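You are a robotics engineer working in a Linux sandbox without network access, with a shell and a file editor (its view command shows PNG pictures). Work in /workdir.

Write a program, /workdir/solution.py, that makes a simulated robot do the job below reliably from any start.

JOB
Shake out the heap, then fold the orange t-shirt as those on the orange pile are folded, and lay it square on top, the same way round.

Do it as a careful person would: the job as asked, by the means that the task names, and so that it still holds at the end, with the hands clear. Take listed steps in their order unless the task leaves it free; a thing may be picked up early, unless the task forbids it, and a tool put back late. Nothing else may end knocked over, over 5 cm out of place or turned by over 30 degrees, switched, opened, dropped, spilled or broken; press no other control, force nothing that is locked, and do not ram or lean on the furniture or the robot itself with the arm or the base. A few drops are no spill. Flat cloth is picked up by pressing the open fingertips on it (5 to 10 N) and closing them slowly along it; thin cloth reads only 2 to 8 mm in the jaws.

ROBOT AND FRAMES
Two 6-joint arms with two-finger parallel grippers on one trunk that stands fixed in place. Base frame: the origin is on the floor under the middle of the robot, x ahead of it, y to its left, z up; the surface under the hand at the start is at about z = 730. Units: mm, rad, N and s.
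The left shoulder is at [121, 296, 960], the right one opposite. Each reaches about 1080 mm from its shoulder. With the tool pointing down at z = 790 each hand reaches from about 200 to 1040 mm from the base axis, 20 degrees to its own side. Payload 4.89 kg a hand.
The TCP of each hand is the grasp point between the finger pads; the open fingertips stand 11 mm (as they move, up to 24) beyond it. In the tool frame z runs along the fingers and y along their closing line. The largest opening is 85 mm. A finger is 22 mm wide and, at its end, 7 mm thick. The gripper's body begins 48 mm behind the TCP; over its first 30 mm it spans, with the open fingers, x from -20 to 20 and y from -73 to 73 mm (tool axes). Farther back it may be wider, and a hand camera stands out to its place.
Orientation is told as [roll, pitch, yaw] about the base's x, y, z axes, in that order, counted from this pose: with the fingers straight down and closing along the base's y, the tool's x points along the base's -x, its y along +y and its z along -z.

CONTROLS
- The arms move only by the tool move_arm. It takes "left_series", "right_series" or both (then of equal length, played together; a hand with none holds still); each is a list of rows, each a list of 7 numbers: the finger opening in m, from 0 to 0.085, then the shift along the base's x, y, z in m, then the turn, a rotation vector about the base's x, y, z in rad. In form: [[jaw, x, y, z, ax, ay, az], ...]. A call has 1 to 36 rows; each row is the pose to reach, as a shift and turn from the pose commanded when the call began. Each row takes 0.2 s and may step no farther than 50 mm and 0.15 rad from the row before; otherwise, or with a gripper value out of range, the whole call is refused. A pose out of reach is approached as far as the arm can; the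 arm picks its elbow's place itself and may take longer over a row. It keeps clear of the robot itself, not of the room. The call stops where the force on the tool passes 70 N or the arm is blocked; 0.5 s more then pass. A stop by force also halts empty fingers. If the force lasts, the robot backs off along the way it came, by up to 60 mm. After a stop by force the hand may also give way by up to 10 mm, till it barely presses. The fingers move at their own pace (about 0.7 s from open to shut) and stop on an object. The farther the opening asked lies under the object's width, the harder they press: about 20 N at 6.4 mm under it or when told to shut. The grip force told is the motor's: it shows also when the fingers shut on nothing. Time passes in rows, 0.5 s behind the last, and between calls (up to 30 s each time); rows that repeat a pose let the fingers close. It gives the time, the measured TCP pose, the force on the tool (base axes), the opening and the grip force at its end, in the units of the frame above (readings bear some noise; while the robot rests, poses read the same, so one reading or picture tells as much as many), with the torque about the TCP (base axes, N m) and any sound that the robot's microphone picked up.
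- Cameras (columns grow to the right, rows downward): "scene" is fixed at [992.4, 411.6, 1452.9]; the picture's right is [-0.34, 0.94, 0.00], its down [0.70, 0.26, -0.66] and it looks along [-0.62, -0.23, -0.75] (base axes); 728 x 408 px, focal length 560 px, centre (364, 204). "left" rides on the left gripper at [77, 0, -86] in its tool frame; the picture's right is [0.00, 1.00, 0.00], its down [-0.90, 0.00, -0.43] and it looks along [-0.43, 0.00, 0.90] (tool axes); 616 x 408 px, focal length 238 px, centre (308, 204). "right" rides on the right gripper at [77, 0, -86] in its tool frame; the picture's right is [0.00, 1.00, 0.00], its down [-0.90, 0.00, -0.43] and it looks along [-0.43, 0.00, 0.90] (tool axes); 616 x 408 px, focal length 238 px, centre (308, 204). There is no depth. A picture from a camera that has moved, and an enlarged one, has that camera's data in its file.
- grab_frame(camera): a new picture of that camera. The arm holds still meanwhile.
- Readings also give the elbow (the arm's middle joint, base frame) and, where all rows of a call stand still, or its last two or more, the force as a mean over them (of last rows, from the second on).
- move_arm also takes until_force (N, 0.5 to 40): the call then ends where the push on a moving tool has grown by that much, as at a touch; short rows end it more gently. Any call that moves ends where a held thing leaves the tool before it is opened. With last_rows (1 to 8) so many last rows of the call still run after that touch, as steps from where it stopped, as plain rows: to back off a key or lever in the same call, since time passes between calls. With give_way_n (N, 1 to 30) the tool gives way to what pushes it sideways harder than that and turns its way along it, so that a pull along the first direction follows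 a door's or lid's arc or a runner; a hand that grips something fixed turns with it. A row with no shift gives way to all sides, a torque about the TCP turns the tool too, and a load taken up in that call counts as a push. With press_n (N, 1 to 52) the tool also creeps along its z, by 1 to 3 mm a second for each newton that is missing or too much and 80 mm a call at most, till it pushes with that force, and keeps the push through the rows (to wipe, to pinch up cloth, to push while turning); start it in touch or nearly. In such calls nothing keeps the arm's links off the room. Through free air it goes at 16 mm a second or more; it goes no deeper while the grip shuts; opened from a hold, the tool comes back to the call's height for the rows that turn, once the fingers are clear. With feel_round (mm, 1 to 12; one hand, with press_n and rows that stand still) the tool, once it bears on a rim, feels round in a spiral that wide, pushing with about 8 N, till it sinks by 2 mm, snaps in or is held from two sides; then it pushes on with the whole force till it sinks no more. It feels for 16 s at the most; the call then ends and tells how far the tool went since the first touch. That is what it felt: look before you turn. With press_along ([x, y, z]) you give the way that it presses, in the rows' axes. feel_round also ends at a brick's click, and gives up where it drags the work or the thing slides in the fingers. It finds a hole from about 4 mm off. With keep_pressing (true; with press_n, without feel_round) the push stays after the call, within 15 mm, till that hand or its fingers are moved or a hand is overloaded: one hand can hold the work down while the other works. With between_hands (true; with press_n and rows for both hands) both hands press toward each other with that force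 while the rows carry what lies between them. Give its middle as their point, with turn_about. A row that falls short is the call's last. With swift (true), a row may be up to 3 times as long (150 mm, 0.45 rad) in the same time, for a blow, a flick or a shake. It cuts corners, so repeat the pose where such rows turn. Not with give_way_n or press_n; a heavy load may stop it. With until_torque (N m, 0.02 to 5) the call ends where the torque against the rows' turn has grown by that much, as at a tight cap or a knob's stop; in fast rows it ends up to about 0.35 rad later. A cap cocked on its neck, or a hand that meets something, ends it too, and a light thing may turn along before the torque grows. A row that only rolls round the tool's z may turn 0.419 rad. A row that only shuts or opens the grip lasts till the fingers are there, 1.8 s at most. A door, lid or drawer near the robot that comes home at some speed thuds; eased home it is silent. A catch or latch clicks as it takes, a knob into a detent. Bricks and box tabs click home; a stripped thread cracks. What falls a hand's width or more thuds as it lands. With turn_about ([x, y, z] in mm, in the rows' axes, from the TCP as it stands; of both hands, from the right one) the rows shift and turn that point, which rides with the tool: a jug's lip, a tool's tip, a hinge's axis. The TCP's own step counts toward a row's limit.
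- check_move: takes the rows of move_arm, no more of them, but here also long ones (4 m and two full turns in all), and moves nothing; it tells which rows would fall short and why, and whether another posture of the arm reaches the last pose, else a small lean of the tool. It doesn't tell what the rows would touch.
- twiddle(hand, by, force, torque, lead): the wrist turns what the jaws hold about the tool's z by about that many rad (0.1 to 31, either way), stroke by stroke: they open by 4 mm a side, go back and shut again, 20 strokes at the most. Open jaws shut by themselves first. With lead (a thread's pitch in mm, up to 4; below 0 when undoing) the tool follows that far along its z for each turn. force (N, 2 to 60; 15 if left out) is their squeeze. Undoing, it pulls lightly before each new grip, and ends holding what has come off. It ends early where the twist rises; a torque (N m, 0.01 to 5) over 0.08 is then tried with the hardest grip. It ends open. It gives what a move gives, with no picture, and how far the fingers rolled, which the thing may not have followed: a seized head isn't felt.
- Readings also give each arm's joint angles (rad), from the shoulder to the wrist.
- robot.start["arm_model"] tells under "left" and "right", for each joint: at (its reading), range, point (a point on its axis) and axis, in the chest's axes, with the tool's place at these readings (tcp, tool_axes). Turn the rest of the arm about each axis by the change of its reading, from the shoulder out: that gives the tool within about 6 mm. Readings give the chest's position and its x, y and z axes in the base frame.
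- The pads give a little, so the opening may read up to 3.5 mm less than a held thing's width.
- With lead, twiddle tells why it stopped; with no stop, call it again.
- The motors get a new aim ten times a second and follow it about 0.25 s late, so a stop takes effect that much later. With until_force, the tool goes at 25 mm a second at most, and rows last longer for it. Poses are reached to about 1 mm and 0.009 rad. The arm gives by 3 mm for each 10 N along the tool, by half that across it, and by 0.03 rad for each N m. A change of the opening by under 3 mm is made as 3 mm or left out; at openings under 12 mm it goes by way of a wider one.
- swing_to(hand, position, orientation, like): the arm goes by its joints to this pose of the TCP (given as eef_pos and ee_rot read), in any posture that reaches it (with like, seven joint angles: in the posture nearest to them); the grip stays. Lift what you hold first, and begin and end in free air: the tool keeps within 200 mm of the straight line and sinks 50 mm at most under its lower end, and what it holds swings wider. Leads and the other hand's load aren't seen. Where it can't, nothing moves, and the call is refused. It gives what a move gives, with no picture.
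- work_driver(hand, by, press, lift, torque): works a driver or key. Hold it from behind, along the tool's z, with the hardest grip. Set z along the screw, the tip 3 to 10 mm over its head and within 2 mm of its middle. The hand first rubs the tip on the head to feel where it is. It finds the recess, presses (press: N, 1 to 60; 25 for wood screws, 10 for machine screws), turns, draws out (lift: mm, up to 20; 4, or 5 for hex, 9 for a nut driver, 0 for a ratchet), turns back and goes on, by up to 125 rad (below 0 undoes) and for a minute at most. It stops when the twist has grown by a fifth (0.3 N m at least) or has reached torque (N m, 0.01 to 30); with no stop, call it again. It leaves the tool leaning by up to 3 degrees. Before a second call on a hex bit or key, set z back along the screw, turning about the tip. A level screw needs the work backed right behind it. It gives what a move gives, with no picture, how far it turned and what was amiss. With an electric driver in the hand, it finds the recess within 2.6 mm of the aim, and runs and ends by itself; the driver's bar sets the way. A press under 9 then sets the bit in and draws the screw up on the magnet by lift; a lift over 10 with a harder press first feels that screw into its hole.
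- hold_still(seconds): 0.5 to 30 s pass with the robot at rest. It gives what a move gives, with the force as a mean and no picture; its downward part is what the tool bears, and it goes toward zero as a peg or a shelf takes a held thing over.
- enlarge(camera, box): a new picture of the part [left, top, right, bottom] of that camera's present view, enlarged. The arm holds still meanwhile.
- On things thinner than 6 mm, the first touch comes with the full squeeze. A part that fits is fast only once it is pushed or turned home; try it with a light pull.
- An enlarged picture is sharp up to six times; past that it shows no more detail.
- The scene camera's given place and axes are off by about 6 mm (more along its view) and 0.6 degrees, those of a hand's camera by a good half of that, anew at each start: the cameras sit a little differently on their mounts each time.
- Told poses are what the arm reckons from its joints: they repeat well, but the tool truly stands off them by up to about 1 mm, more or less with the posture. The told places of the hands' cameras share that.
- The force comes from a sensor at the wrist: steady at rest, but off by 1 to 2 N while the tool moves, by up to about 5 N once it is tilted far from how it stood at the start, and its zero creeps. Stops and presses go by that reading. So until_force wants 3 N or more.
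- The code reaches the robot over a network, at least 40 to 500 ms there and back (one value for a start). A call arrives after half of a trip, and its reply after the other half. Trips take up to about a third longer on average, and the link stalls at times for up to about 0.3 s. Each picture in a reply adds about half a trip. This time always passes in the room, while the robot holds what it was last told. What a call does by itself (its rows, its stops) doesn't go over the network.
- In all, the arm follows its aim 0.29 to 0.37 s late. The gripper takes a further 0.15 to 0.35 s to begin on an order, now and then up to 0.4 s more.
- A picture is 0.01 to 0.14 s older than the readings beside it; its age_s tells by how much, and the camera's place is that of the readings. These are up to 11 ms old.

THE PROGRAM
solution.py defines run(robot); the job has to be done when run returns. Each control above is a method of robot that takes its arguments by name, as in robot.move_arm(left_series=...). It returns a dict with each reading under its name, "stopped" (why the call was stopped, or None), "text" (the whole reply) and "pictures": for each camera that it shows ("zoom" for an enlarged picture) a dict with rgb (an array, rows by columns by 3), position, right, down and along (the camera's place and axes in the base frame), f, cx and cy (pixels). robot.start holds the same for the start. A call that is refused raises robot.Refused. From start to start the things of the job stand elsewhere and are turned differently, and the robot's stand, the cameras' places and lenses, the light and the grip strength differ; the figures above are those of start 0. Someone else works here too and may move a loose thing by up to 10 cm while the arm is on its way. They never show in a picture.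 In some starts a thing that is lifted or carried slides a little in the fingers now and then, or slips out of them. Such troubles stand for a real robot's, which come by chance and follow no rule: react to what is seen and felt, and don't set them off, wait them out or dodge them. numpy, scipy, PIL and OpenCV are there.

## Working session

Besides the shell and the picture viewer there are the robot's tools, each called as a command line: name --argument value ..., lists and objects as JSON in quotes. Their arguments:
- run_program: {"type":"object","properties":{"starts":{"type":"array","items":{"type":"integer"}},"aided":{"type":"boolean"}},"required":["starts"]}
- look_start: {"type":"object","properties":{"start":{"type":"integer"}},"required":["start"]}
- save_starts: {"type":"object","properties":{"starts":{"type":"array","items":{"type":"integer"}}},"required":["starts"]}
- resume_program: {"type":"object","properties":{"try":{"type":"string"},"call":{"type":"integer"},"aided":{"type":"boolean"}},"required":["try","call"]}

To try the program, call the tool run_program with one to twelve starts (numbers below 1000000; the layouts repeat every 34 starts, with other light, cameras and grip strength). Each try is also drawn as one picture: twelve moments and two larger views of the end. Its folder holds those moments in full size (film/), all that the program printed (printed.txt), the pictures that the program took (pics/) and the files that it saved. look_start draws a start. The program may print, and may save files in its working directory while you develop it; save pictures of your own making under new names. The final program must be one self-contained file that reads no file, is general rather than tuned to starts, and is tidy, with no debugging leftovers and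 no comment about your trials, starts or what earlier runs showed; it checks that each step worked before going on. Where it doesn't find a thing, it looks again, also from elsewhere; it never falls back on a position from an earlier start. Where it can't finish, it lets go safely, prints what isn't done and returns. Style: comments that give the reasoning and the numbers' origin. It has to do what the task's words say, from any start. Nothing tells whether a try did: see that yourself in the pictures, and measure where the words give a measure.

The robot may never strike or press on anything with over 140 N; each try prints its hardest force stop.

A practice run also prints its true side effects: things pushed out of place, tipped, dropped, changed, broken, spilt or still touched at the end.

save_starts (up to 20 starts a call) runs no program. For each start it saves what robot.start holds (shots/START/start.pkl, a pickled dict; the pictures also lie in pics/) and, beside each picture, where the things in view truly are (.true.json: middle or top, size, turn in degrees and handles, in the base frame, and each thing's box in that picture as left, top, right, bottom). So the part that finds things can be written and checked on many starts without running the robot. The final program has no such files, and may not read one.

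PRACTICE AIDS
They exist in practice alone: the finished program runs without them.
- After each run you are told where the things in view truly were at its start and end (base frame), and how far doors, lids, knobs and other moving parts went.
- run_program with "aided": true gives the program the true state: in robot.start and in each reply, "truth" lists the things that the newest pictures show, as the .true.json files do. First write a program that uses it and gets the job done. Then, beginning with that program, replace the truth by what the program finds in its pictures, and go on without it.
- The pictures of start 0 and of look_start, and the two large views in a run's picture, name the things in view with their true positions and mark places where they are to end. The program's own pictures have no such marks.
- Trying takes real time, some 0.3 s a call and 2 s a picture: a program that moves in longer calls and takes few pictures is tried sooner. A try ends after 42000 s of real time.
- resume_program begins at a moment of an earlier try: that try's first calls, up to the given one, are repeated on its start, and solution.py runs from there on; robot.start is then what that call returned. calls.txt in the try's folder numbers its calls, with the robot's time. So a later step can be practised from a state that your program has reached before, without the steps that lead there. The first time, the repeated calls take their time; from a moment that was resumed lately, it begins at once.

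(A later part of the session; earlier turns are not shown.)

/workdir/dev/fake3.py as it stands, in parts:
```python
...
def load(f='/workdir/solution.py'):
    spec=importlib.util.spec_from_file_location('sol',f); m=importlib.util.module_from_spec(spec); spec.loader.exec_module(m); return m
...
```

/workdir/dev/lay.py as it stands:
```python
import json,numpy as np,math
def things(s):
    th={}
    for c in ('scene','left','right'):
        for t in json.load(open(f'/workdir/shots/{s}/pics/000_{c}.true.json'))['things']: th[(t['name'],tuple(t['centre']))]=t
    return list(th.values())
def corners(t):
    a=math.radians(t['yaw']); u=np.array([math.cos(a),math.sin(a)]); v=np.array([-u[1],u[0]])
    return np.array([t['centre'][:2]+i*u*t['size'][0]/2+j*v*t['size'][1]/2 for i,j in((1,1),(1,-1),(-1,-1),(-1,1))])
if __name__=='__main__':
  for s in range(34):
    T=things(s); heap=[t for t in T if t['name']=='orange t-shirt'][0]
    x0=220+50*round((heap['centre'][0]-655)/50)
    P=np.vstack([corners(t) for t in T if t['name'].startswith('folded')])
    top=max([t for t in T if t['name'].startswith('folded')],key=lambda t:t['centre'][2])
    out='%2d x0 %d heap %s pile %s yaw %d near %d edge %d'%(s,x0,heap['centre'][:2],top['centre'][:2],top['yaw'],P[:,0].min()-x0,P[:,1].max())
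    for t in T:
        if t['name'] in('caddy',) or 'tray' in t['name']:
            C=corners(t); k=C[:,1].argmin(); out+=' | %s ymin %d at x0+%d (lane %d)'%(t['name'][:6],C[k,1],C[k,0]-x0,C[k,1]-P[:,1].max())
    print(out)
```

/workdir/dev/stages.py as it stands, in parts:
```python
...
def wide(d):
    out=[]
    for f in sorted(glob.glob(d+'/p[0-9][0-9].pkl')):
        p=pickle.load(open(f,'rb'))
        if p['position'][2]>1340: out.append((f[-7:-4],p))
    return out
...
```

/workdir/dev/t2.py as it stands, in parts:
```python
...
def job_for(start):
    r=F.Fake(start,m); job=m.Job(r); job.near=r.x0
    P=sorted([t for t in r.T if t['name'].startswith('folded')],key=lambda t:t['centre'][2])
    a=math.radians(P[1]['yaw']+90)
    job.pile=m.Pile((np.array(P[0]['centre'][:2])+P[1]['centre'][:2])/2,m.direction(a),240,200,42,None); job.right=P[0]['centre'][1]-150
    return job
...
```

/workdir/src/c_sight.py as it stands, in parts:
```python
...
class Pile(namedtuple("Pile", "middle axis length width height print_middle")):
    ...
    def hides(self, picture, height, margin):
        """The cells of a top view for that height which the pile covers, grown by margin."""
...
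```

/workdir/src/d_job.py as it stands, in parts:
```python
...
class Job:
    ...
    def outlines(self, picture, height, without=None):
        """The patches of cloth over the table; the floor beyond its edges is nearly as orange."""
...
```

View /workdir/view/f.png

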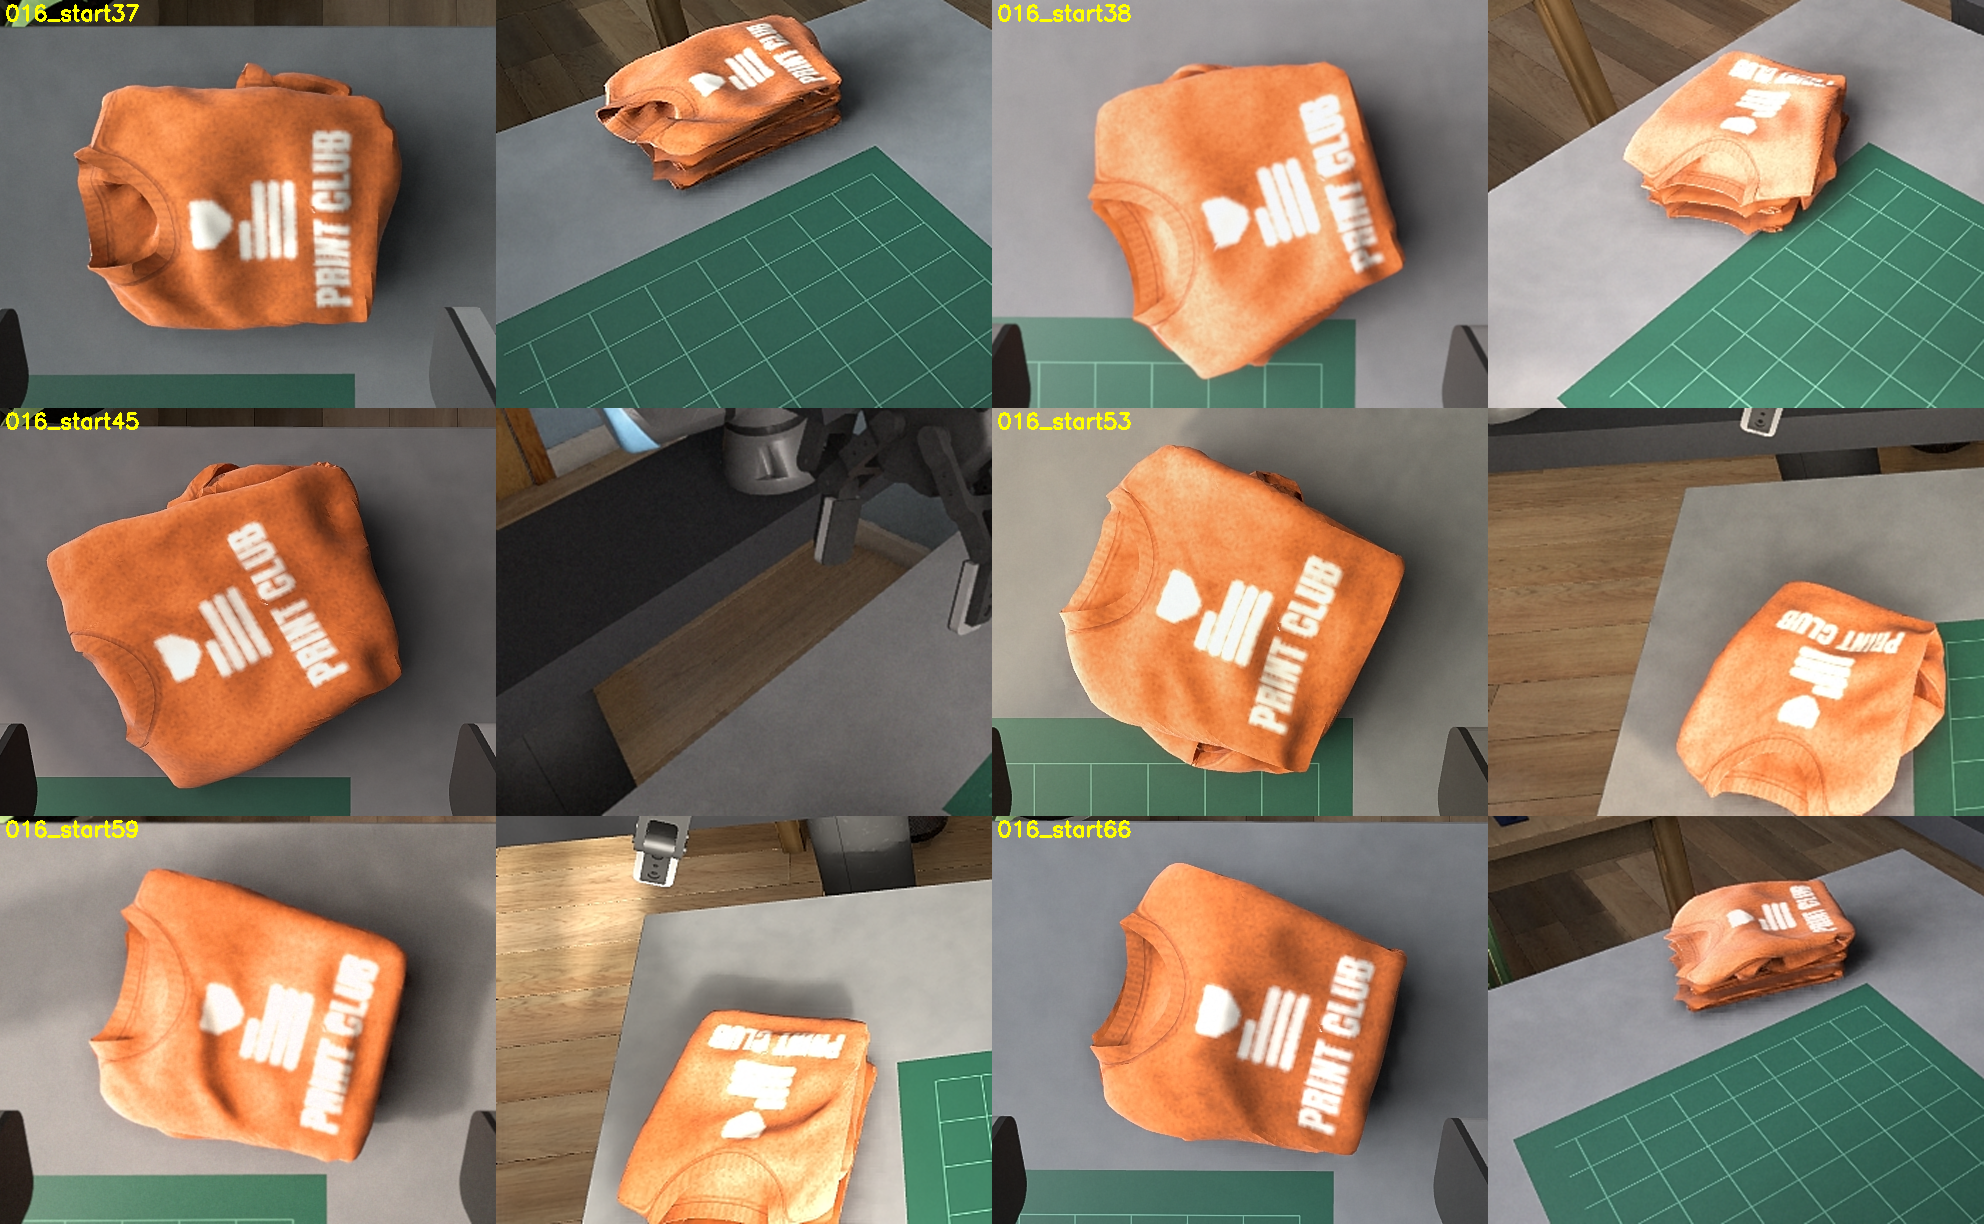

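View /workdir/view/a.png

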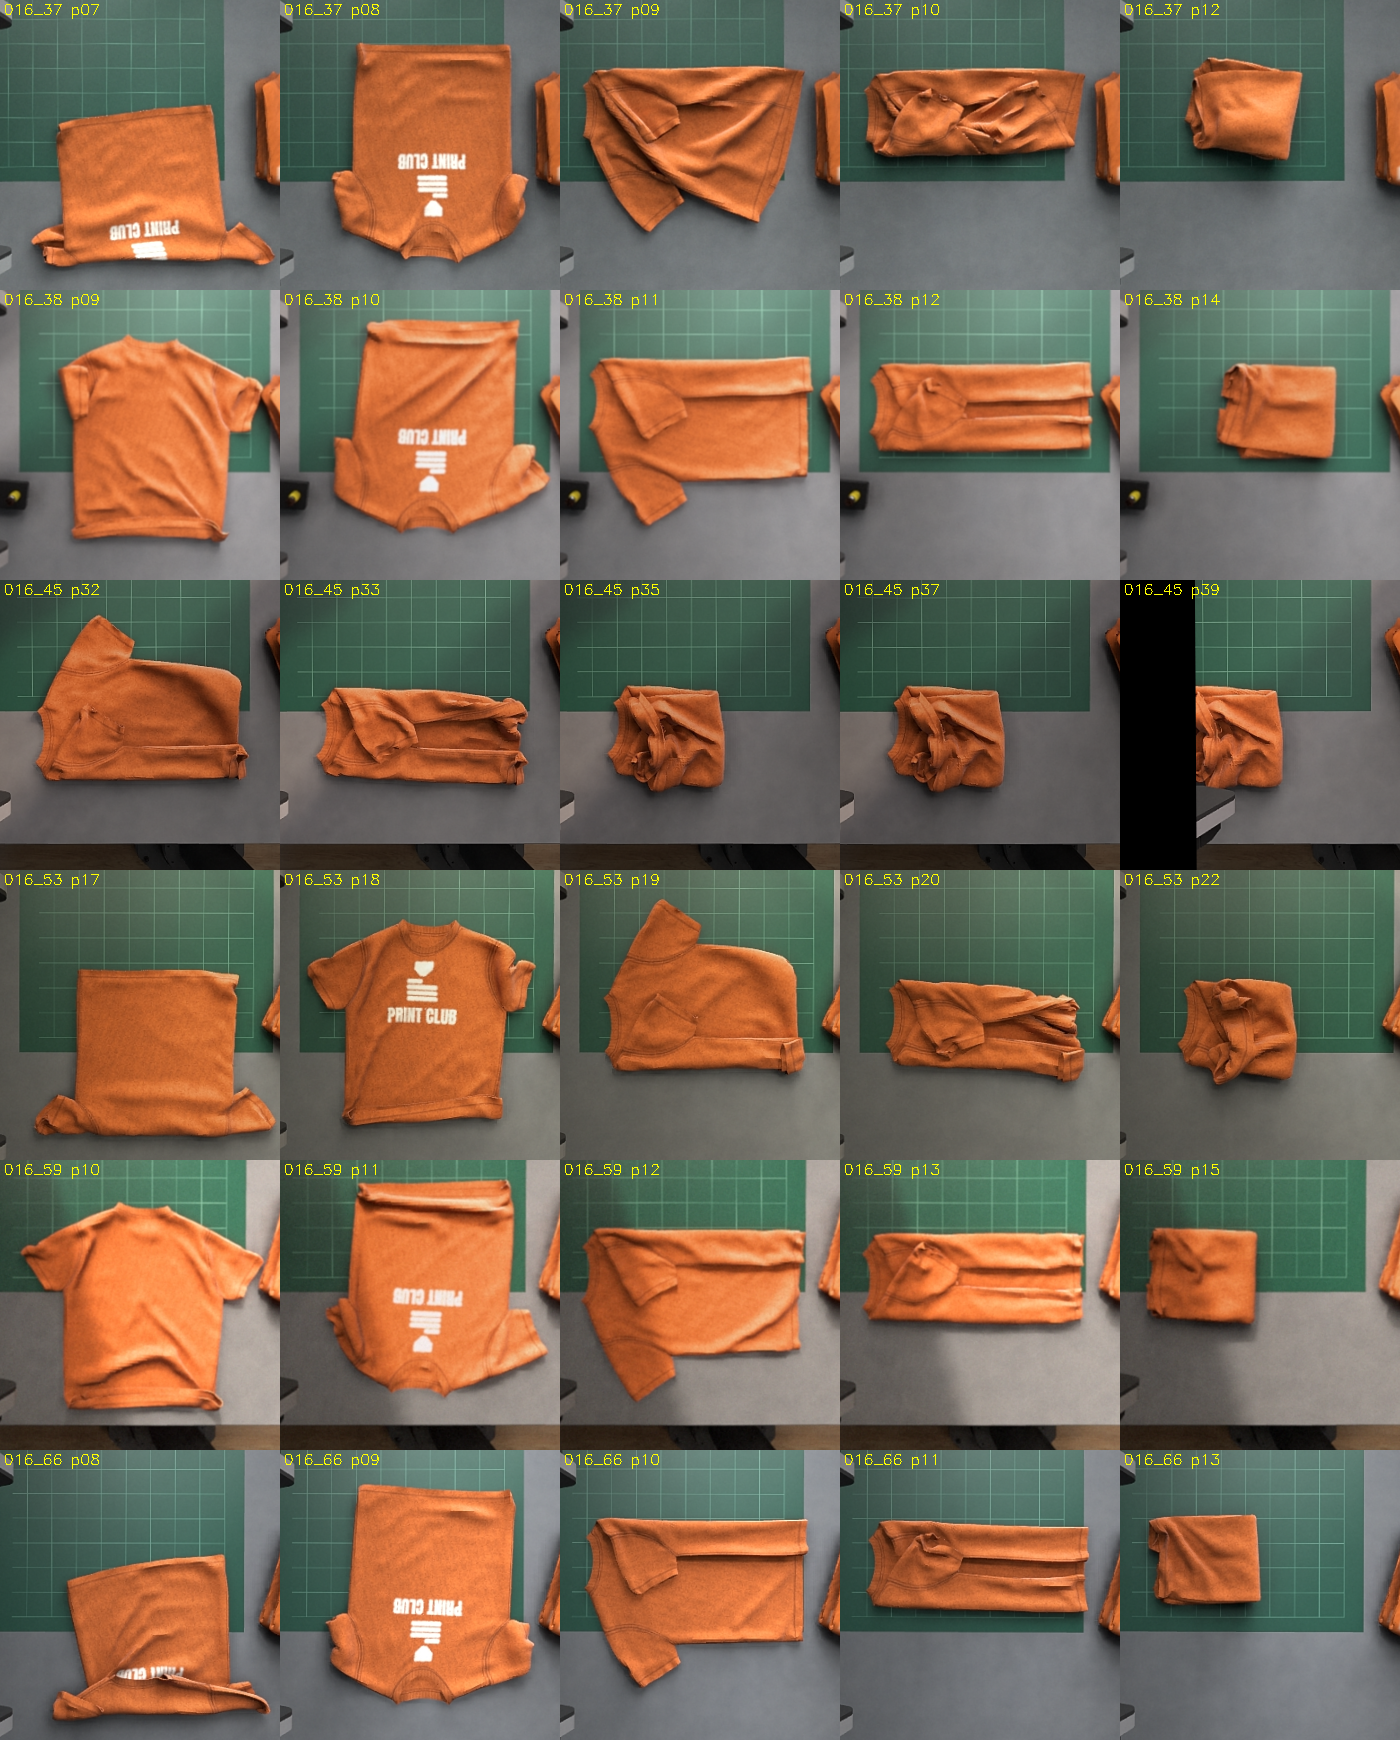

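```bash
cd /workdir; for s in 37 38 45 53 59 66; do echo == $s; grep -E "^(HALF|travel|PACK|side:|hem |survey|FINAL)" runs/016_start$s/log.txt | sed 's/np.float64//g; s/array//g' | cut -c1-170; done; cat dev/t2.py; python3 dev/lay.py | head -50
```

```text
== 37
survey 221.0 -153.0 Pile(middle=([588.,   1.]), axis=([ 1.0000000e+00, -2.4492936e-16]), length=(218.0), width=(180.00000000000003), height=(41.10034799875905), print_mid
hem [638.0, 186.0] [600.0, 486.0] collar [320.1, 208.6] misfit 6.8 length 324.9 True
hem [758.0, 148.0] [756.0, 452.0] collar [326.9, 300.5] misfit 1.4 length 430.1 True
side: length 442.1 crease -2.1 1.4 out hem 139.2 out sleeve 146.9
side: length 436.3 crease -1.3 0.7 out hem -2.7 out sleeve -3.3
HALF 438.5 174.9 0.9 {'left': ([691.01497737, 129.93097859]), 'right': ([569.44885267, 147.93708951])} {'left': ((0.014083576067314585), (-0.20000000000000007)), 'right':
travel 396.9 pull 100
PACK 215.2 188.6 0.9
FINAL overhang far, near, left, right [21.0, 19.0, 5.0, 23.0] print shift 9.3 10.4 5596
== 38
survey 219.0 -155.0 Pile(middle=([588.82757568,  54.93102264]), axis=([0.92847671, 0.37139063]), length=(221.12049763611918), width=(180.63891781149306), height=(41.00023
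hem [640.0, 258.0] [574.0, 564.0] collar [316.5, 312.8] misfit 6.3 length 306.7 False
hem [356.0, 550.0] [350.0, 250.0] collar [751.4, 395.9] misfit 1.5 length 398.5 False
hem [786.0, 222.0] [778.0, 520.0] collar [364.3, 407.1] misfit 1.6 length 419.3 True
side: length 441.5 crease -7.6 1.8 out hem 64.9 out sleeve 147.2
side: length 443.3 crease -5.3 1.5 out hem -2.0 out sleeve -4.2
HALF 446.0 176.0 0.9 {'left': ([683., 210.]), 'right': ([547., 210.])} {'left': ((0.0), (-0.20000000000000007)), 'right': ((0.0), (0.19999999999999984))}
travel 405.8 pull 160
PACK 234.0 186.0 0.9
FINAL overhang far, near, left, right [-3.6, 11.3, 28.7, 32.8] print shift -2.9 3.9 6456
== 45
survey 319.0 -157.0 Pile(middle=([680.82763672,  10.93103027]), axis=([0.92847671, 0.37139063]), length=(221.12049763611924), width=(181.38169907909267), height=(41.20038
hem [686.0, 218.0] [596.0, 516.0] collar [358.6, 265.5] misfit 6.3 length 300.1 False
hem [352.0, 514.0] [362.0, 292.0] collar [753.7, 409.6] misfit 1.6 length 396.8 False
hem [806.0, 180.0] [812.0, 448.0] collar [429.9, 334.0] misfit 4.6 length 379.6 True
hem [804.0, 212.0] [786.0, 488.0] collar [393.1, 334.5] misfit 2.6 length 402.2 True
side: length 377.4 crease -3.9 2.2 out hem 70.8 out sleeve 153.9
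hem [688.0, 190.0] [686.0, 494.0] collar [366.1, 412.1] misfit 7.5 length 328.5 False
hem [346.0, 506.0] [360.0, 208.0] collar [759.6, 381.3] misfit 1.4 length 407.3 True
side: length 422.1 crease -1.5 0.9 out hem 53.6 out sleeve 147.1
side: length 418.4 crease -1.8 1.0 out hem 3.2 out sleeve 3.4
HALF 420.4 186.1 0.9 {'left': ([591.77815739, 173.8312259 ]), 'right': ([457.1378123 , 177.76543627])} {'left': ((-0.04834929011622524), (-0.20000000000000007)), 'right':
travel 354.5 pull 30
PACK 172.0 202.0 0.9
FINAL overhang far, near, left, right [25.7, 5.5, 26.6, 28.7] print shift 46.8 9.0 6112
== 53
survey 217.0 -161.0 Pile(middle=([587.96459961,  57.5147934 ]), axis=([ 0.92307692, -0.38461539]), length=(221.69230736835823), width=(181.6923080729798), height=(40.9000
hem [644.0, 210.0] [632.0, 520.0] collar [315.2, 430.5] misfit 6.9 length 329.4 False
hem [348.0, 562.0] [348.0, 262.0] collar [753.7, 424.0] misfit 1.3 length 405.9 False
hem [808.0, 240.0] [798.0, 542.0] collar [375.3, 399.4] misfit 2.5 length 427.8 True
side: length 434.1 crease -2.3 1.3 out hem 145.3 out sleeve 141.9
side: length 437.1 crease -3.7 2.4 out hem 5.1 out sleeve 10.4
HALF 442.0 194.0 0.9 {'left': ([681.92, 220.  ]), 'right': ([555., 230.])} {'left': ((0.0), (-0.20000000000000007)), 'right': ((0.0), (0.19999999999999984))}
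travel 396.6 pull 170
PACK 223.6 196.6 0.9
hem [632.0, 222.0] [650.0, 536.0] collar [308.3, 432.6] misfit 7.2 length 337.0 False
hem [340.0, 558.0] [356.0, 254.0] collar [747.1, 400.1] misfit 1.9 length 399.2 True
side: length 395.2 crease -10.4 1.6 out hem 65.6 out sleeve 157.5
side: length 395.3 crease -12.5 2.9 out hem -8.9 out sleeve -8.2
HALF 399.8 180.5 0.9 {'left': ([571.75363526, 235.48448714]), 'right': ([442.00079022, 230.05977175])} {'left': ((-0.09966867063816087), (-0.20000000000000007)), 'right':
travel 312.6 pull 40
PACK 234.0 210.0 0.8
FINAL overhang far, near, left, right [13.9, 6.7, 31.6, 25.5] print shift 30.2 3.7 6728
== 59
survey 317.0 -261.0 Pile(middle=([657.15930176, -85.61058807]), axis=([ 0.96536339, -0.26090904]), length=(222.259398247087), width=(180.98359199230018), height=(39.30019
hem [676.0, 48.0] [686.0, 356.0] collar [358.6, 155.6] misfit 6.8 length 325.7 False
hem [354.0, 406.0] [350.0, 108.0] collar [756.2, 250.8] misfit 3.1 length 404.2 False
hem [806.0, 92.0] [800.0, 384.0] collar [381.7, 266.1] misfit 2.1 length 422.2 True
side: length 440.1 crease -2.9 1.9 out hem 69.8 out sleeve 160.3
side: length 437.9 crease -3.3 1.9 out hem 7.1 out sleeve 1.5
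HALF 439.5 183.4 0.9 {'left': ([681.31189184,  68.06575881]), 'right': ([540.24555474,  71.90451058])} {'left': ((-0.023251660003318353), (-0.10000000000000009)), 'right'
travel 390.4 pull 0
PACK 217.3 184.6 0.9
FINAL overhang far, near, left, right [-1.2, 11.3, 10.3, 14.4] print shift 3.3 -4.6 6656
== 66
survey 219.0 -257.0 Pile(middle=([569.24530029, -88.64151001]), axis=([ 0.96152395, -0.27472114]), length=(218.48024838986788), width=(180.01929124822306), height=(41.100
hem [640.0, 98.0] [586.0, 406.0] collar [310.5, 169.2] misfit 6.5 length 313.6 True
hem [768.0, 82.0] [778.0, 378.0] collar [342.1, 255.8] misfit 1.0 length 431.6 True
side: length 440.6 crease -3.2 1.1 out hem 70.5 out sleeve 153.8
side: length 441.4 crease -3.1 0.8 out hem -0.2 out sleeve -2.8
HALF 443.4 178.7 0.9 {'left': ([675.85983126,  57.83694388]), 'right': ([538.75985373,  57.79603389])} {'left': ((-0.045423141868500494), (-0.20000000000000007)), 'right'
travel 405.8 pull 10
PACK 219.0 177.6 0.9
FINAL overhang far, near, left, right [-0.6, 10.2, 17.1, 14.4] print shift 6.4 0.7 5196
import sys; sys.path.insert(0,'/workdir/dev')
import fake3 as F, os, glob, pickle, numpy as np, cv2, lay, math
m=F.load()
def job_for(start):
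    r=F.Fake(start,m); job=m.Job(r); job.near=r.x0
    P=sorted([t for t in r.T if t['name'].startswith('folded')],key=lambda t:t['centre'][2])
    a=math.radians(P[1]['yaw']+90)
    job.pile=m.Pile((np.array(P[0]['centre'][:2])+P[1]['centre'][:2])/2,m.direction(a),240,200,42,None); job.right=P[0]['centre'][1]-150
    return job
def px(p): return (int((900-p[1])/2),int((1100-p[0])/2))
def canvas(p,h=5): return np.ascontiguousarray(m.top_view(p,h,p['rgb'])[::-1,::-1])
if __name__=='__main__':
  ims=[]
  for f in sys.argv[1:]:
    start=int(f.split('start')[1].split('/')[0])%34; job=job_for(start); p=pickle.load(open(f,'rb'))
    sh=job.outlines(p,5,job.pile.hides(p,5,6))[0]; hem=sh.hem(); im=canvas(p)
    for q in sh.rim: im[px(q)[::-1]]=(0,255,255)
    out='%s area %d print %d ends %d moved %s wall %d'%(f[5:],sh.area,len(sh.print)*4,m.distance(*sh.ends()),job.pile_has_moved(p),job.find_wall(p)-job.pile.left_edge())
    if hem:
        c,up=hem; col,ax,mis=sh.collar(np.mean(c,0),up)
        out+=' | hem w %d len %d misfit %.1f'%(m.distance(*c),m.distance(col,np.mean(c,0)),mis)
        for q in c: cv2.circle(im,px(q),4,(255,0,0),-1)
        cv2.circle(im,px(col),4,(0,0,255),-1)
    else:
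        for q in sh.ends(): cv2.circle(im,px(q),4,(255,0,255),-1)
        t=job.two_corners(sh,'two',1)
        for q in t or []: cv2.circle(im,px(q),7,(255,255,255),2)
    print(out); cv2.putText(im,f[5:-4],(90,95),0,0.55,(255,255,0),2); ims.append(im[70:470,80:470])
  cols=5
  while len(ims)%cols: ims.append(np.zeros_like(ims[0]))
  cv2.imwrite('view/a.png',np.vstack([np.hstack(ims[i:i+cols]) for i in range(0,len(ims),cols)])[...,::-1])
 0 x0 220 heap [652.0, 344.0] pile [588.0, -11.0] yaw -98 near 241 edge 98 | caddy ymin 656 at x0+214 (lane 558)
 1 x0 220 heap [650.0, 403.0] pile [606.0, 75.0] yaw -84 near 262 edge 183 | caddy ymin 745 at x0+186 (lane 562)
 2 x0 220 heap [650.0, 402.0] pile [586.0, 78.0] yaw -85 near 243 edge 184
 3 x0 220 heap [660.0, 418.0] pile [589.0, 0.0] yaw -89 near 252 edge 102 | caddy ymin 758 at x0+267 (lane 656) | tray ymin 755 at x0+580 (lane 652)
 4 x0 220 heap [652.0, 394.0] pile [593.0, 55.0] yaw -68 near 231 edge 190 | caddy ymin 638 at x0+247 (lane 447)
 5 x0 220 heap [658.0, 426.0] pile [583.0, 24.0] yaw -105 near 227 edge 150 | caddy ymin 666 at x0+296 (lane 516)
 6 x0 270 heap [708.0, 326.0] pile [638.0, -53.0] yaw -100 near 238 edge 61 | caddy ymin 538 at x0+177 (lane 476)
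 7 x0 220 heap [650.0, 302.0] pile [605.0, -8.0] yaw -88 near 267 edge 93 | caddy ymin 624 at x0+211 (lane 531)
 8 x0 220 heap [658.0, 426.0] pile [582.0, 13.0] yaw -84 near 238 edge 123 | caddy ymin 647 at x0+196 (lane 524)
 9 x0 220 heap [660.0, 418.0] pile [579.0, -14.0] yaw -81 near 231 edge 103 | caddy ymin 754 at x0+206 (lane 650)
10 x0 220 heap [652.0, 444.0] pile [583.0, 38.0] yaw -94 near 242 edge 142 | caddy ymin 734 at x0+172 (lane 591)
11 x0 320 heap [752.0, 394.0] pile [682.0, 11.0] yaw -68 near 220 edge 146 | caddy ymin 718 at x0+292 (lane 571)
12 x0 270 heap [708.0, 326.0] pile [641.0, -6.0] yaw -70 near 231 edge 126 | caddy ymin 564 at x0+174 (lane 437)
13 x0 220 heap [652.0, 394.0] pile [581.0, 57.0] yaw -100 near 231 edge 170 | caddy ymin 702 at x0+268 (lane 531)
14 x0 220 heap [650.0, 402.0] pile [586.0, 11.0] yaw -85 near 243 edge 116 | caddy ymin 683 at x0+287 (lane 567)
15 x0 220 heap [658.0, 426.0] pile [578.0, 49.0] yaw -84 near 234 edge 160
16 x0 220 heap [658.0, 426.0] pile [592.0, 1.0] yaw -82 near 245 edge 116 | caddy ymin 666 at x0+256 (lane 549) | tray ymin 755 at x0+580 (lane 638)
17 x0 220 heap [658.0, 426.0] pile [591.0, 60.0] yaw -69 near 230 edge 194
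18 x0 220 heap [658.0, 426.0] pile [596.0, 71.0] yaw -86 near 255 edge 173 | caddy ymin 712 at x0+190 (lane 539)
19 x0 220 heap [658.0, 426.0] pile [591.0, 57.0] yaw -112 near 229 edge 195
20 x0 220 heap [650.0, 402.0] pile [582.0, 29.0] yaw -104 near 228 edge 151
21 x0 220 heap [658.0, 426.0] pile [567.0, 33.0] yaw -94 near 226 edge 137
22 x0 220 heap [652.0, 394.0] pile [597.0, 61.0] yaw -94 near 256 edge 167 | caddy ymin 734 at x0+146 (lane 566)
23 x0 270 heap [700.0, 403.0] pile [633.0, 20.0] yaw -96 near 239 edge 126 | caddy ymin 795 at x0+221 (lane 668)
24 x0 270 heap [708.0, 426.0] pile [612.0, -3.0] yaw -95 near 219 edge 103 | caddy ymin 735 at x0+213 (lane 631)
25 x0 320 heap [750.0, 302.0] pile [662.0, -84.0] yaw -105 near 206 edge 39 | caddy ymin 666 at x0+244 (lane 626)
26 x0 270 heap [710.0, 368.0] pile [642.0, 4.0] yaw -73 near 234 edge 135 | caddy ymin 689 at x0+185 (lane 553)
27 x0 220 heap [658.0, 426.0] pile [604.0, 14.0] yaw -84 near 260 edge 122 | caddy ymin 694 at x0+181 (lane 572)
28 x0 220 heap [658.0, 376.0] pile [594.0, 69.0] yaw -66 near 230 edge 206 | caddy ymin 743 at x0+254 (lane 536)
29 x0 220 heap [660.0, 418.0] pile [593.0, 19.0] yaw -100 near 243 edge 134 | caddy ymin 734 at x0+174 (lane 599)
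30 x0 220 heap [652.0, 394.0] pile [584.0, 17.0] yaw -76 near 230 edge 144 | caddy ymin 704 at x0+138 (lane 559)
31 x0 220 heap [650.0, 403.0] pile [583.0, 35.0] yaw -108 near 224 edge 163 | caddy ymin 689 at x0+272 (lane 525)
32 x0 220 heap [652.0, 294.0] pile [571.0, -89.0] yaw -106 near 214 edge 37 | caddy ymin 663 at x0+322 (lane 626) | tray ymin 655 at x0+580 (lane 617)
33 x0 220 heap [651.0, 344.0] pile [600.0, 19.0] yaw -91 near 263 edge 123 | caddy ymin 598 at x0+255 (lane 475)
```

```bash
cd /workdir; grep -n -A16 "^PACK 223" runs/016_start53/log.txt | cut -c1-200; grep -B3 "^PACK 223" runs/016_start53/log.txt | cut -c1-250; grep -B3 -A4 "^PACK" runs/016_start38/log.txt | cut -c1-250;  grep -B3 -A4 "^PACK" runs/016_start37/log.txt | cut -c1-250; grep -E "^(7[2-9]) " runs/016_start53/calls.txt | cut -c1-400; head -c 1500 runs/016_start53/calls.txt
```

```text
103:PACK 223.6 196.6 0.9
104-  call 73 t=218.7 dt=3.8 real 15  l [696.0, 271.0, 754.0] o=43.7 r [538.0, 286.0, 754.0] o=44.0
105-  call 74 t=223.7 dt=5.0 real 97  l [694.0, 271.0, 735.0] o=0.0 r [542.0, 286.0, 737.0] o=1.6
106-  call 75 t=226.2 dt=2.5 real 49  l [696.0, 271.0, 756.0] o=53.9
107-  call 76 t=229.2 dt=3.0 real 66  l [695.0, 270.0, 745.0] o=0.0
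108-  call 77 t=231.7 dt=2.5 real 55  l [696.0, 271.0, 757.0] o=63.5
109-  call 78 t=235.1 dt=3.4 real 72  l [695.0, 271.0, 749.0] o=0.0
110-ROUND the fingers shut on nothing
111-  call 79 t=237.4 dt=2.3 real 44  l [695.0, 271.0, 749.0] o=40.0
112-  call 80 t=238.6 dt=1.2 real 25  l [695.0, 271.0, 788.0] o=40.0 r [543.0, 285.0, 774.0] o=1.6
113-  call 81 t=246.8 dt=8.2 real 113  l [481.0, 624.0, 1079.0] o=40.0 r [800.0, 303.0, 742.0] o=1.2
114-  call 82 t=249.0 dt=2.2 real 31  r [801.0, 303.0, 796.0] o=30.1
115-  call 83 t=252.8 dt=3.8 real 6  l [548.0, 592.0, 1237.0] o=85.2 r [351.0, -321.0, 978.0] o=40.0
116-picture 15 [([[629.0, 228.0, 732.0], [722.0, 268.0, 731.0], [625.0, 271.0, 742.0], [502.0, 179.0, 756.0]], [565.0, 331.0, 732.0], 0.32, 790.0)]
117-look: area 37320.0 print 1120 wall 704.0
118-ONE {'left': array([500.25289167, 169.05057525])}
119-  call 85 t=256.7 dt=3.9 real 10  l [501.0, 169.0, 740.0] o=40.0
  call 71 t=214.9 dt=3.2 real 6  l [546.0, 592.0, 1235.0] o=85.2 r [350.0, -320.0, 976.0] o=40.9
picture 14 [([[627.0, 484.0, 737.0], [563.0, 415.0, 749.0], [663.0, 397.0, 748.0], [577.0, 378.0, 743.0]], [643.0, 479.0, 732.0], 0.26, 776.0)]
look: area 39028.0 print 0 wall 704.0
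PACK 223.6 196.6 0.9
  call 71 t=175.9 dt=3.1 real 6  l [549.0, 586.0, 1235.0] o=85.0 r [350.0, -320.0, 976.0] o=40.0
picture 14 [([[642.0, 495.0, 732.0], [602.0, 499.0, 732.0], [657.0, 375.0, 747.0], [533.0, 372.0, 737.0]], [602.0, 460.0, 731.0], 0.27, 771.0)]
look: area 39408.0 print 0 wall 646.0
PACK 234.0 186.0 0.9
  call 73 t=179.6 dt=3.7 real 38  l [676.0, 281.0, 756.0] o=44.3 r [529.0, 284.0, 752.0] o=43.9
  call 74 t=183.9 dt=4.3 real 216  l [672.0, 281.0, 742.0] o=5.0 r [529.0, 284.0, 738.0] o=3.2
  call 75 t=191.3 dt=7.4 real 223  l [692.0, 176.0, 1053.0] o=4.0 r [746.0, 38.0, 1052.0] o=3.2
  call 76 t=195.4 dt=4.1 real 97  l [473.0, 89.0, 788.0] o=4.3 r [521.0, -51.0, 784.0] o=3.2
  call 55 t=142.0 dt=2.2 real 4  l [551.0, 500.0, 1234.0] o=85.2 r [349.0, -320.0, 976.0] o=40.4
picture 12 [([[619.0, 444.0, 744.0], [595.0, 405.0, 749.0], [668.0, 355.0, 752.0], [599.0, 346.0, 748.0]], [655.0, 464.0, 733.0], 0.25, 786.0)]
look: area 36452.0 print 0 wall 611.0
PACK 215.2 188.6 0.9
  call 57 t=145.8 dt=3.8 real 35  l [685.0, 253.0, 754.0] o=44.8 r [540.0, 279.0, 754.0] o=43.6
  call 58 t=149.2 dt=3.4 real 182  l [681.0, 254.0, 737.0] o=3.2 r [543.0, 278.0, 741.0] o=4.0
  call 59 t=155.6 dt=6.4 real 394  l [725.0, 73.0, 1033.0] o=3.2 r [725.0, -72.0, 1033.0] o=3.2
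  call 60 t=159.8 dt=4.2 real 230  l [490.0, 74.0, 786.0] o=3.2 r [492.0, -73.0, 786.0] o=3.6
72 215.4 s enlarge
73 218.7 s move_arm
74 223.7 s move_arm
75 226.2 s move_arm
76 229.2 s move_arm
77 231.7 s move_arm
78 235.1 s move_arm
79 237.4 s move_arm
1 2.9 s move_arm
2 3.4 s enlarge
3 7.6 s move_arm
4 8.1 s enlarge
5 11.1 s move_arm
6 11.6 s enlarge
7 15.1 s move_arm
8 15.6 s enlarge
9 18.5 s move_arm
10 23.2 s move_arm
11 25.2 s move_arm
12 28.4 s move_arm
13 28.8 s enlarge
14 33.0 s move_arm
15 35.9 s move_arm
16 43.9 s move_arm
17 46.1 s move_arm
18 49.2 s move_arm
19 49.6 s enlarge
20 53.3 s move_arm
21 56.1 s move_arm
22 59.2 s move_arm
23 62.9 s move_arm
24 66.1 s move_arm
25 69.5 s move_arm
26 72.2 s move_arm
27 75.6 s move_arm
28 76.0 s enlarge
29 80.3 s move_arm
30 83.2 s move_arm
31 86.4 s move_arm
32 89.8 s move_arm
33 93.2 s move_arm
34 96.4 s move_arm
35 99.1 s move_arm
36 101.7 s move_arm
37 102.1 s enlarge
38 106.0 s move_arm
39 108.8 s move_arm
40 114.3 s move_arm
41 118.8 s move_arm
42 122.2 s move_arm
43 124.8 s move_arm
44 125.3 s enlarge
45 128.6 s move_arm
46 131.4 s move_arm
47 136.4 s move_arm
48 140.3 s move_arm
49 143.0 s move_arm
50 146.4 s move_arm
51 146.9 s enlarge
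52 150.9 s move_arm
53 157.8 s move_arm
54 163.1 s move_arm
55 166.7 s move_arm
56 169.3 s move_arm
57 173.4 s move_arm
58 173.9 s enlarge
59 177.0 s move_arm
60 180.3 s move_arm
61 185.2 s move_arm
62 188.5 s move_arm
63 192.0 s move_arm
64 192.5 s enlarge
65 196.7 s move_arm
66 199.7 s move_arm
67 205.4 s move_arm
68 208.0 s move_arm
69 211.7 s move_arm
70 212.1 s enlarge
71 214.9 s move_arm
72 215.4 s enlarge
73 218.7 s move_arm
74 223.7 s move_arm
75 226.2 s move_arm
76 229.2 s move_arm
77 231.7 s move_arm
78 235.1 s move_arm
79
```

```bash
cd /workdir; cat > dev/zoom.py <<'E'
"""zoom.py H x y half file... : top view crops"""
import sys; sys.path.insert(0,'/workdir/dev')
import t2,pickle,numpy as np,cv2
m=t2.m
def crop(f,h=12,half=170,S=2.4,mid=None):
    p=pickle.load(open(f,'rb')); job=t2.job_for(int(f.split('start')[1].split('/')[0])%34)
    if mid is None:
        o=job.outlines(p,h,job.pile.hides(p,h,6) if p['position'][2]>1340 else None)[0]; mid=(o.rim.max(0)+o.rim.min(0))/2
    n=int(half*S); g=(np.arange(-n,n)+.5)/S
    X,Y=np.meshgrid(mid[0]-g,mid[1]-g,indexing='ij')
    rays=np.dstack([X,Y,np.full(X.shape,730.+h)])-p['position']; s=p['f']/(rays@p['along'])
    im=cv2.remap(p['rgb'],(p['cx']-.5+s*(rays@p['right'])).astype('f4'),(p['cy']-.5+s*(rays@p['down'])).astype('f4'),cv2.INTER_CUBIC)
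    for v in range(-400,1100,50):
        r=int((mid[0]-v)*S+n); c=int((mid[1]-v)*S+n)
        if 0<r<2*n: cv2.putText(im,'-%d'%v,(0,r+3),0,0.35,(255,255,255),1)
        if 0<c<2*n: cv2.putText(im,'|%d'%v,(c-2,2*n-3),0,0.35,(255,255,255),1)
    cv2.putText(im,f[5:-4],(30,16),0,0.5,(255,255,0),1); return im
if __name__=='__main__':
    half=int(sys.argv[1]); cols=int(sys.argv[2]); ims=[crop(f,half=half,S=min(1500/cols,560)/2/half) for f in sys.argv[3:]]
    while len(ims)%cols: ims.append(np.zeros_like(ims[0]))
    cv2.imwrite('view/a.png',np.vstack([np.hstack(ims[i:i+cols]) for i in range(0,len(ims),cols)])[...,::-1])
E
python3 dev/zoom.py 190 3 runs/016_start53/p11.pkl runs/016_start53/p14.pkl runs/016_start38/p14.pkl runs/016_start37/p12.pkl runs/016_start59/p15.pkl runs/016_start66/p13.pkl
```

```text
(no output)
```

View /workdir/view/a.png

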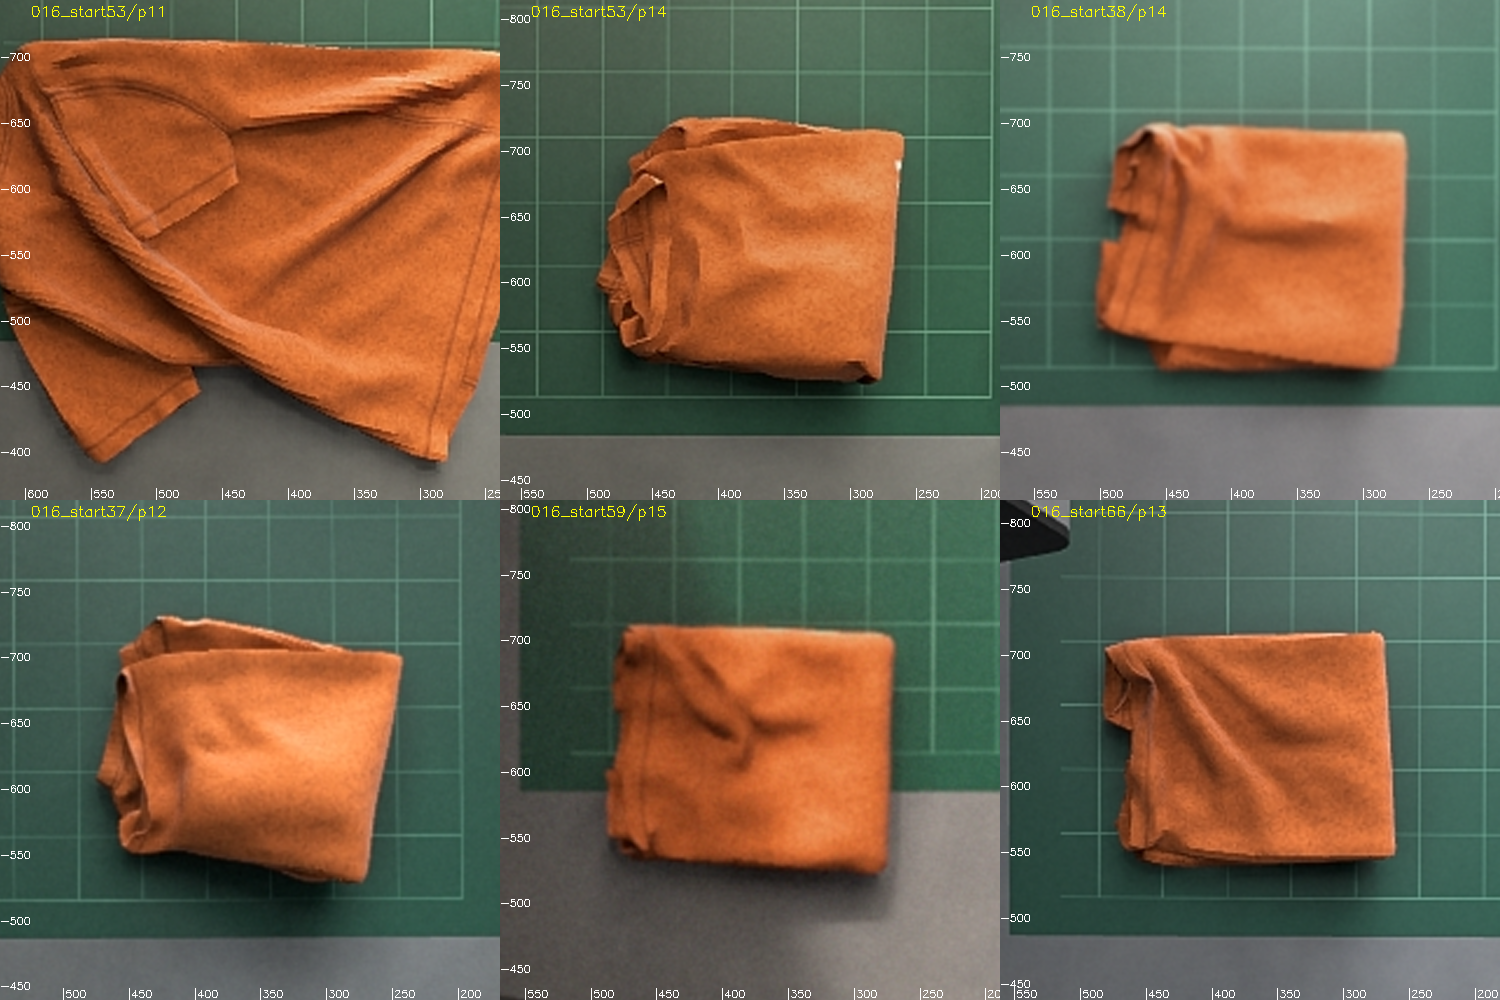

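```bash
cd /workdir; ls runs/016_start53/film runs/016_start53/pics | head -50; cat runs/016_start53/printed.txt
```

```text
runs/016_start53/film:
00_0s.png
01_28s.png
02_49s.png
03_76s.png
04_102s.png
05_125s.png
06_167s.png
07_200s.png
08_253s.png
09_315s.png
10_374s.png
11_419s.png

runs/016_start53/pics:
000_left.json
000_left.png
000_right.json
000_right.png
000_scene.json
000_scene.png
002_zoom.json
002_zoom.png
005_zoom.json
005_zoom.png
007_zoom.json
007_zoom.png
010_zoom.json
010_zoom.png
017_zoom.json
017_zoom.png
026_zoom.json
026_zoom.png
039_zoom.json
039_zoom.png
052_zoom.json
052_zoom.png
061_zoom.json
061_zoom.png
071_zoom.json
071_zoom.png
080_zoom.json
080_zoom.png
088_zoom.json
088_zoom.png
096_zoom.json
096_zoom.png
098_zoom.json
098_zoom.png
113_zoom.json
Starting over: the fingers shut on nothing
Not done: the shirt is not folded neatly on the pile, because the shirt does not lie square on the pile
```

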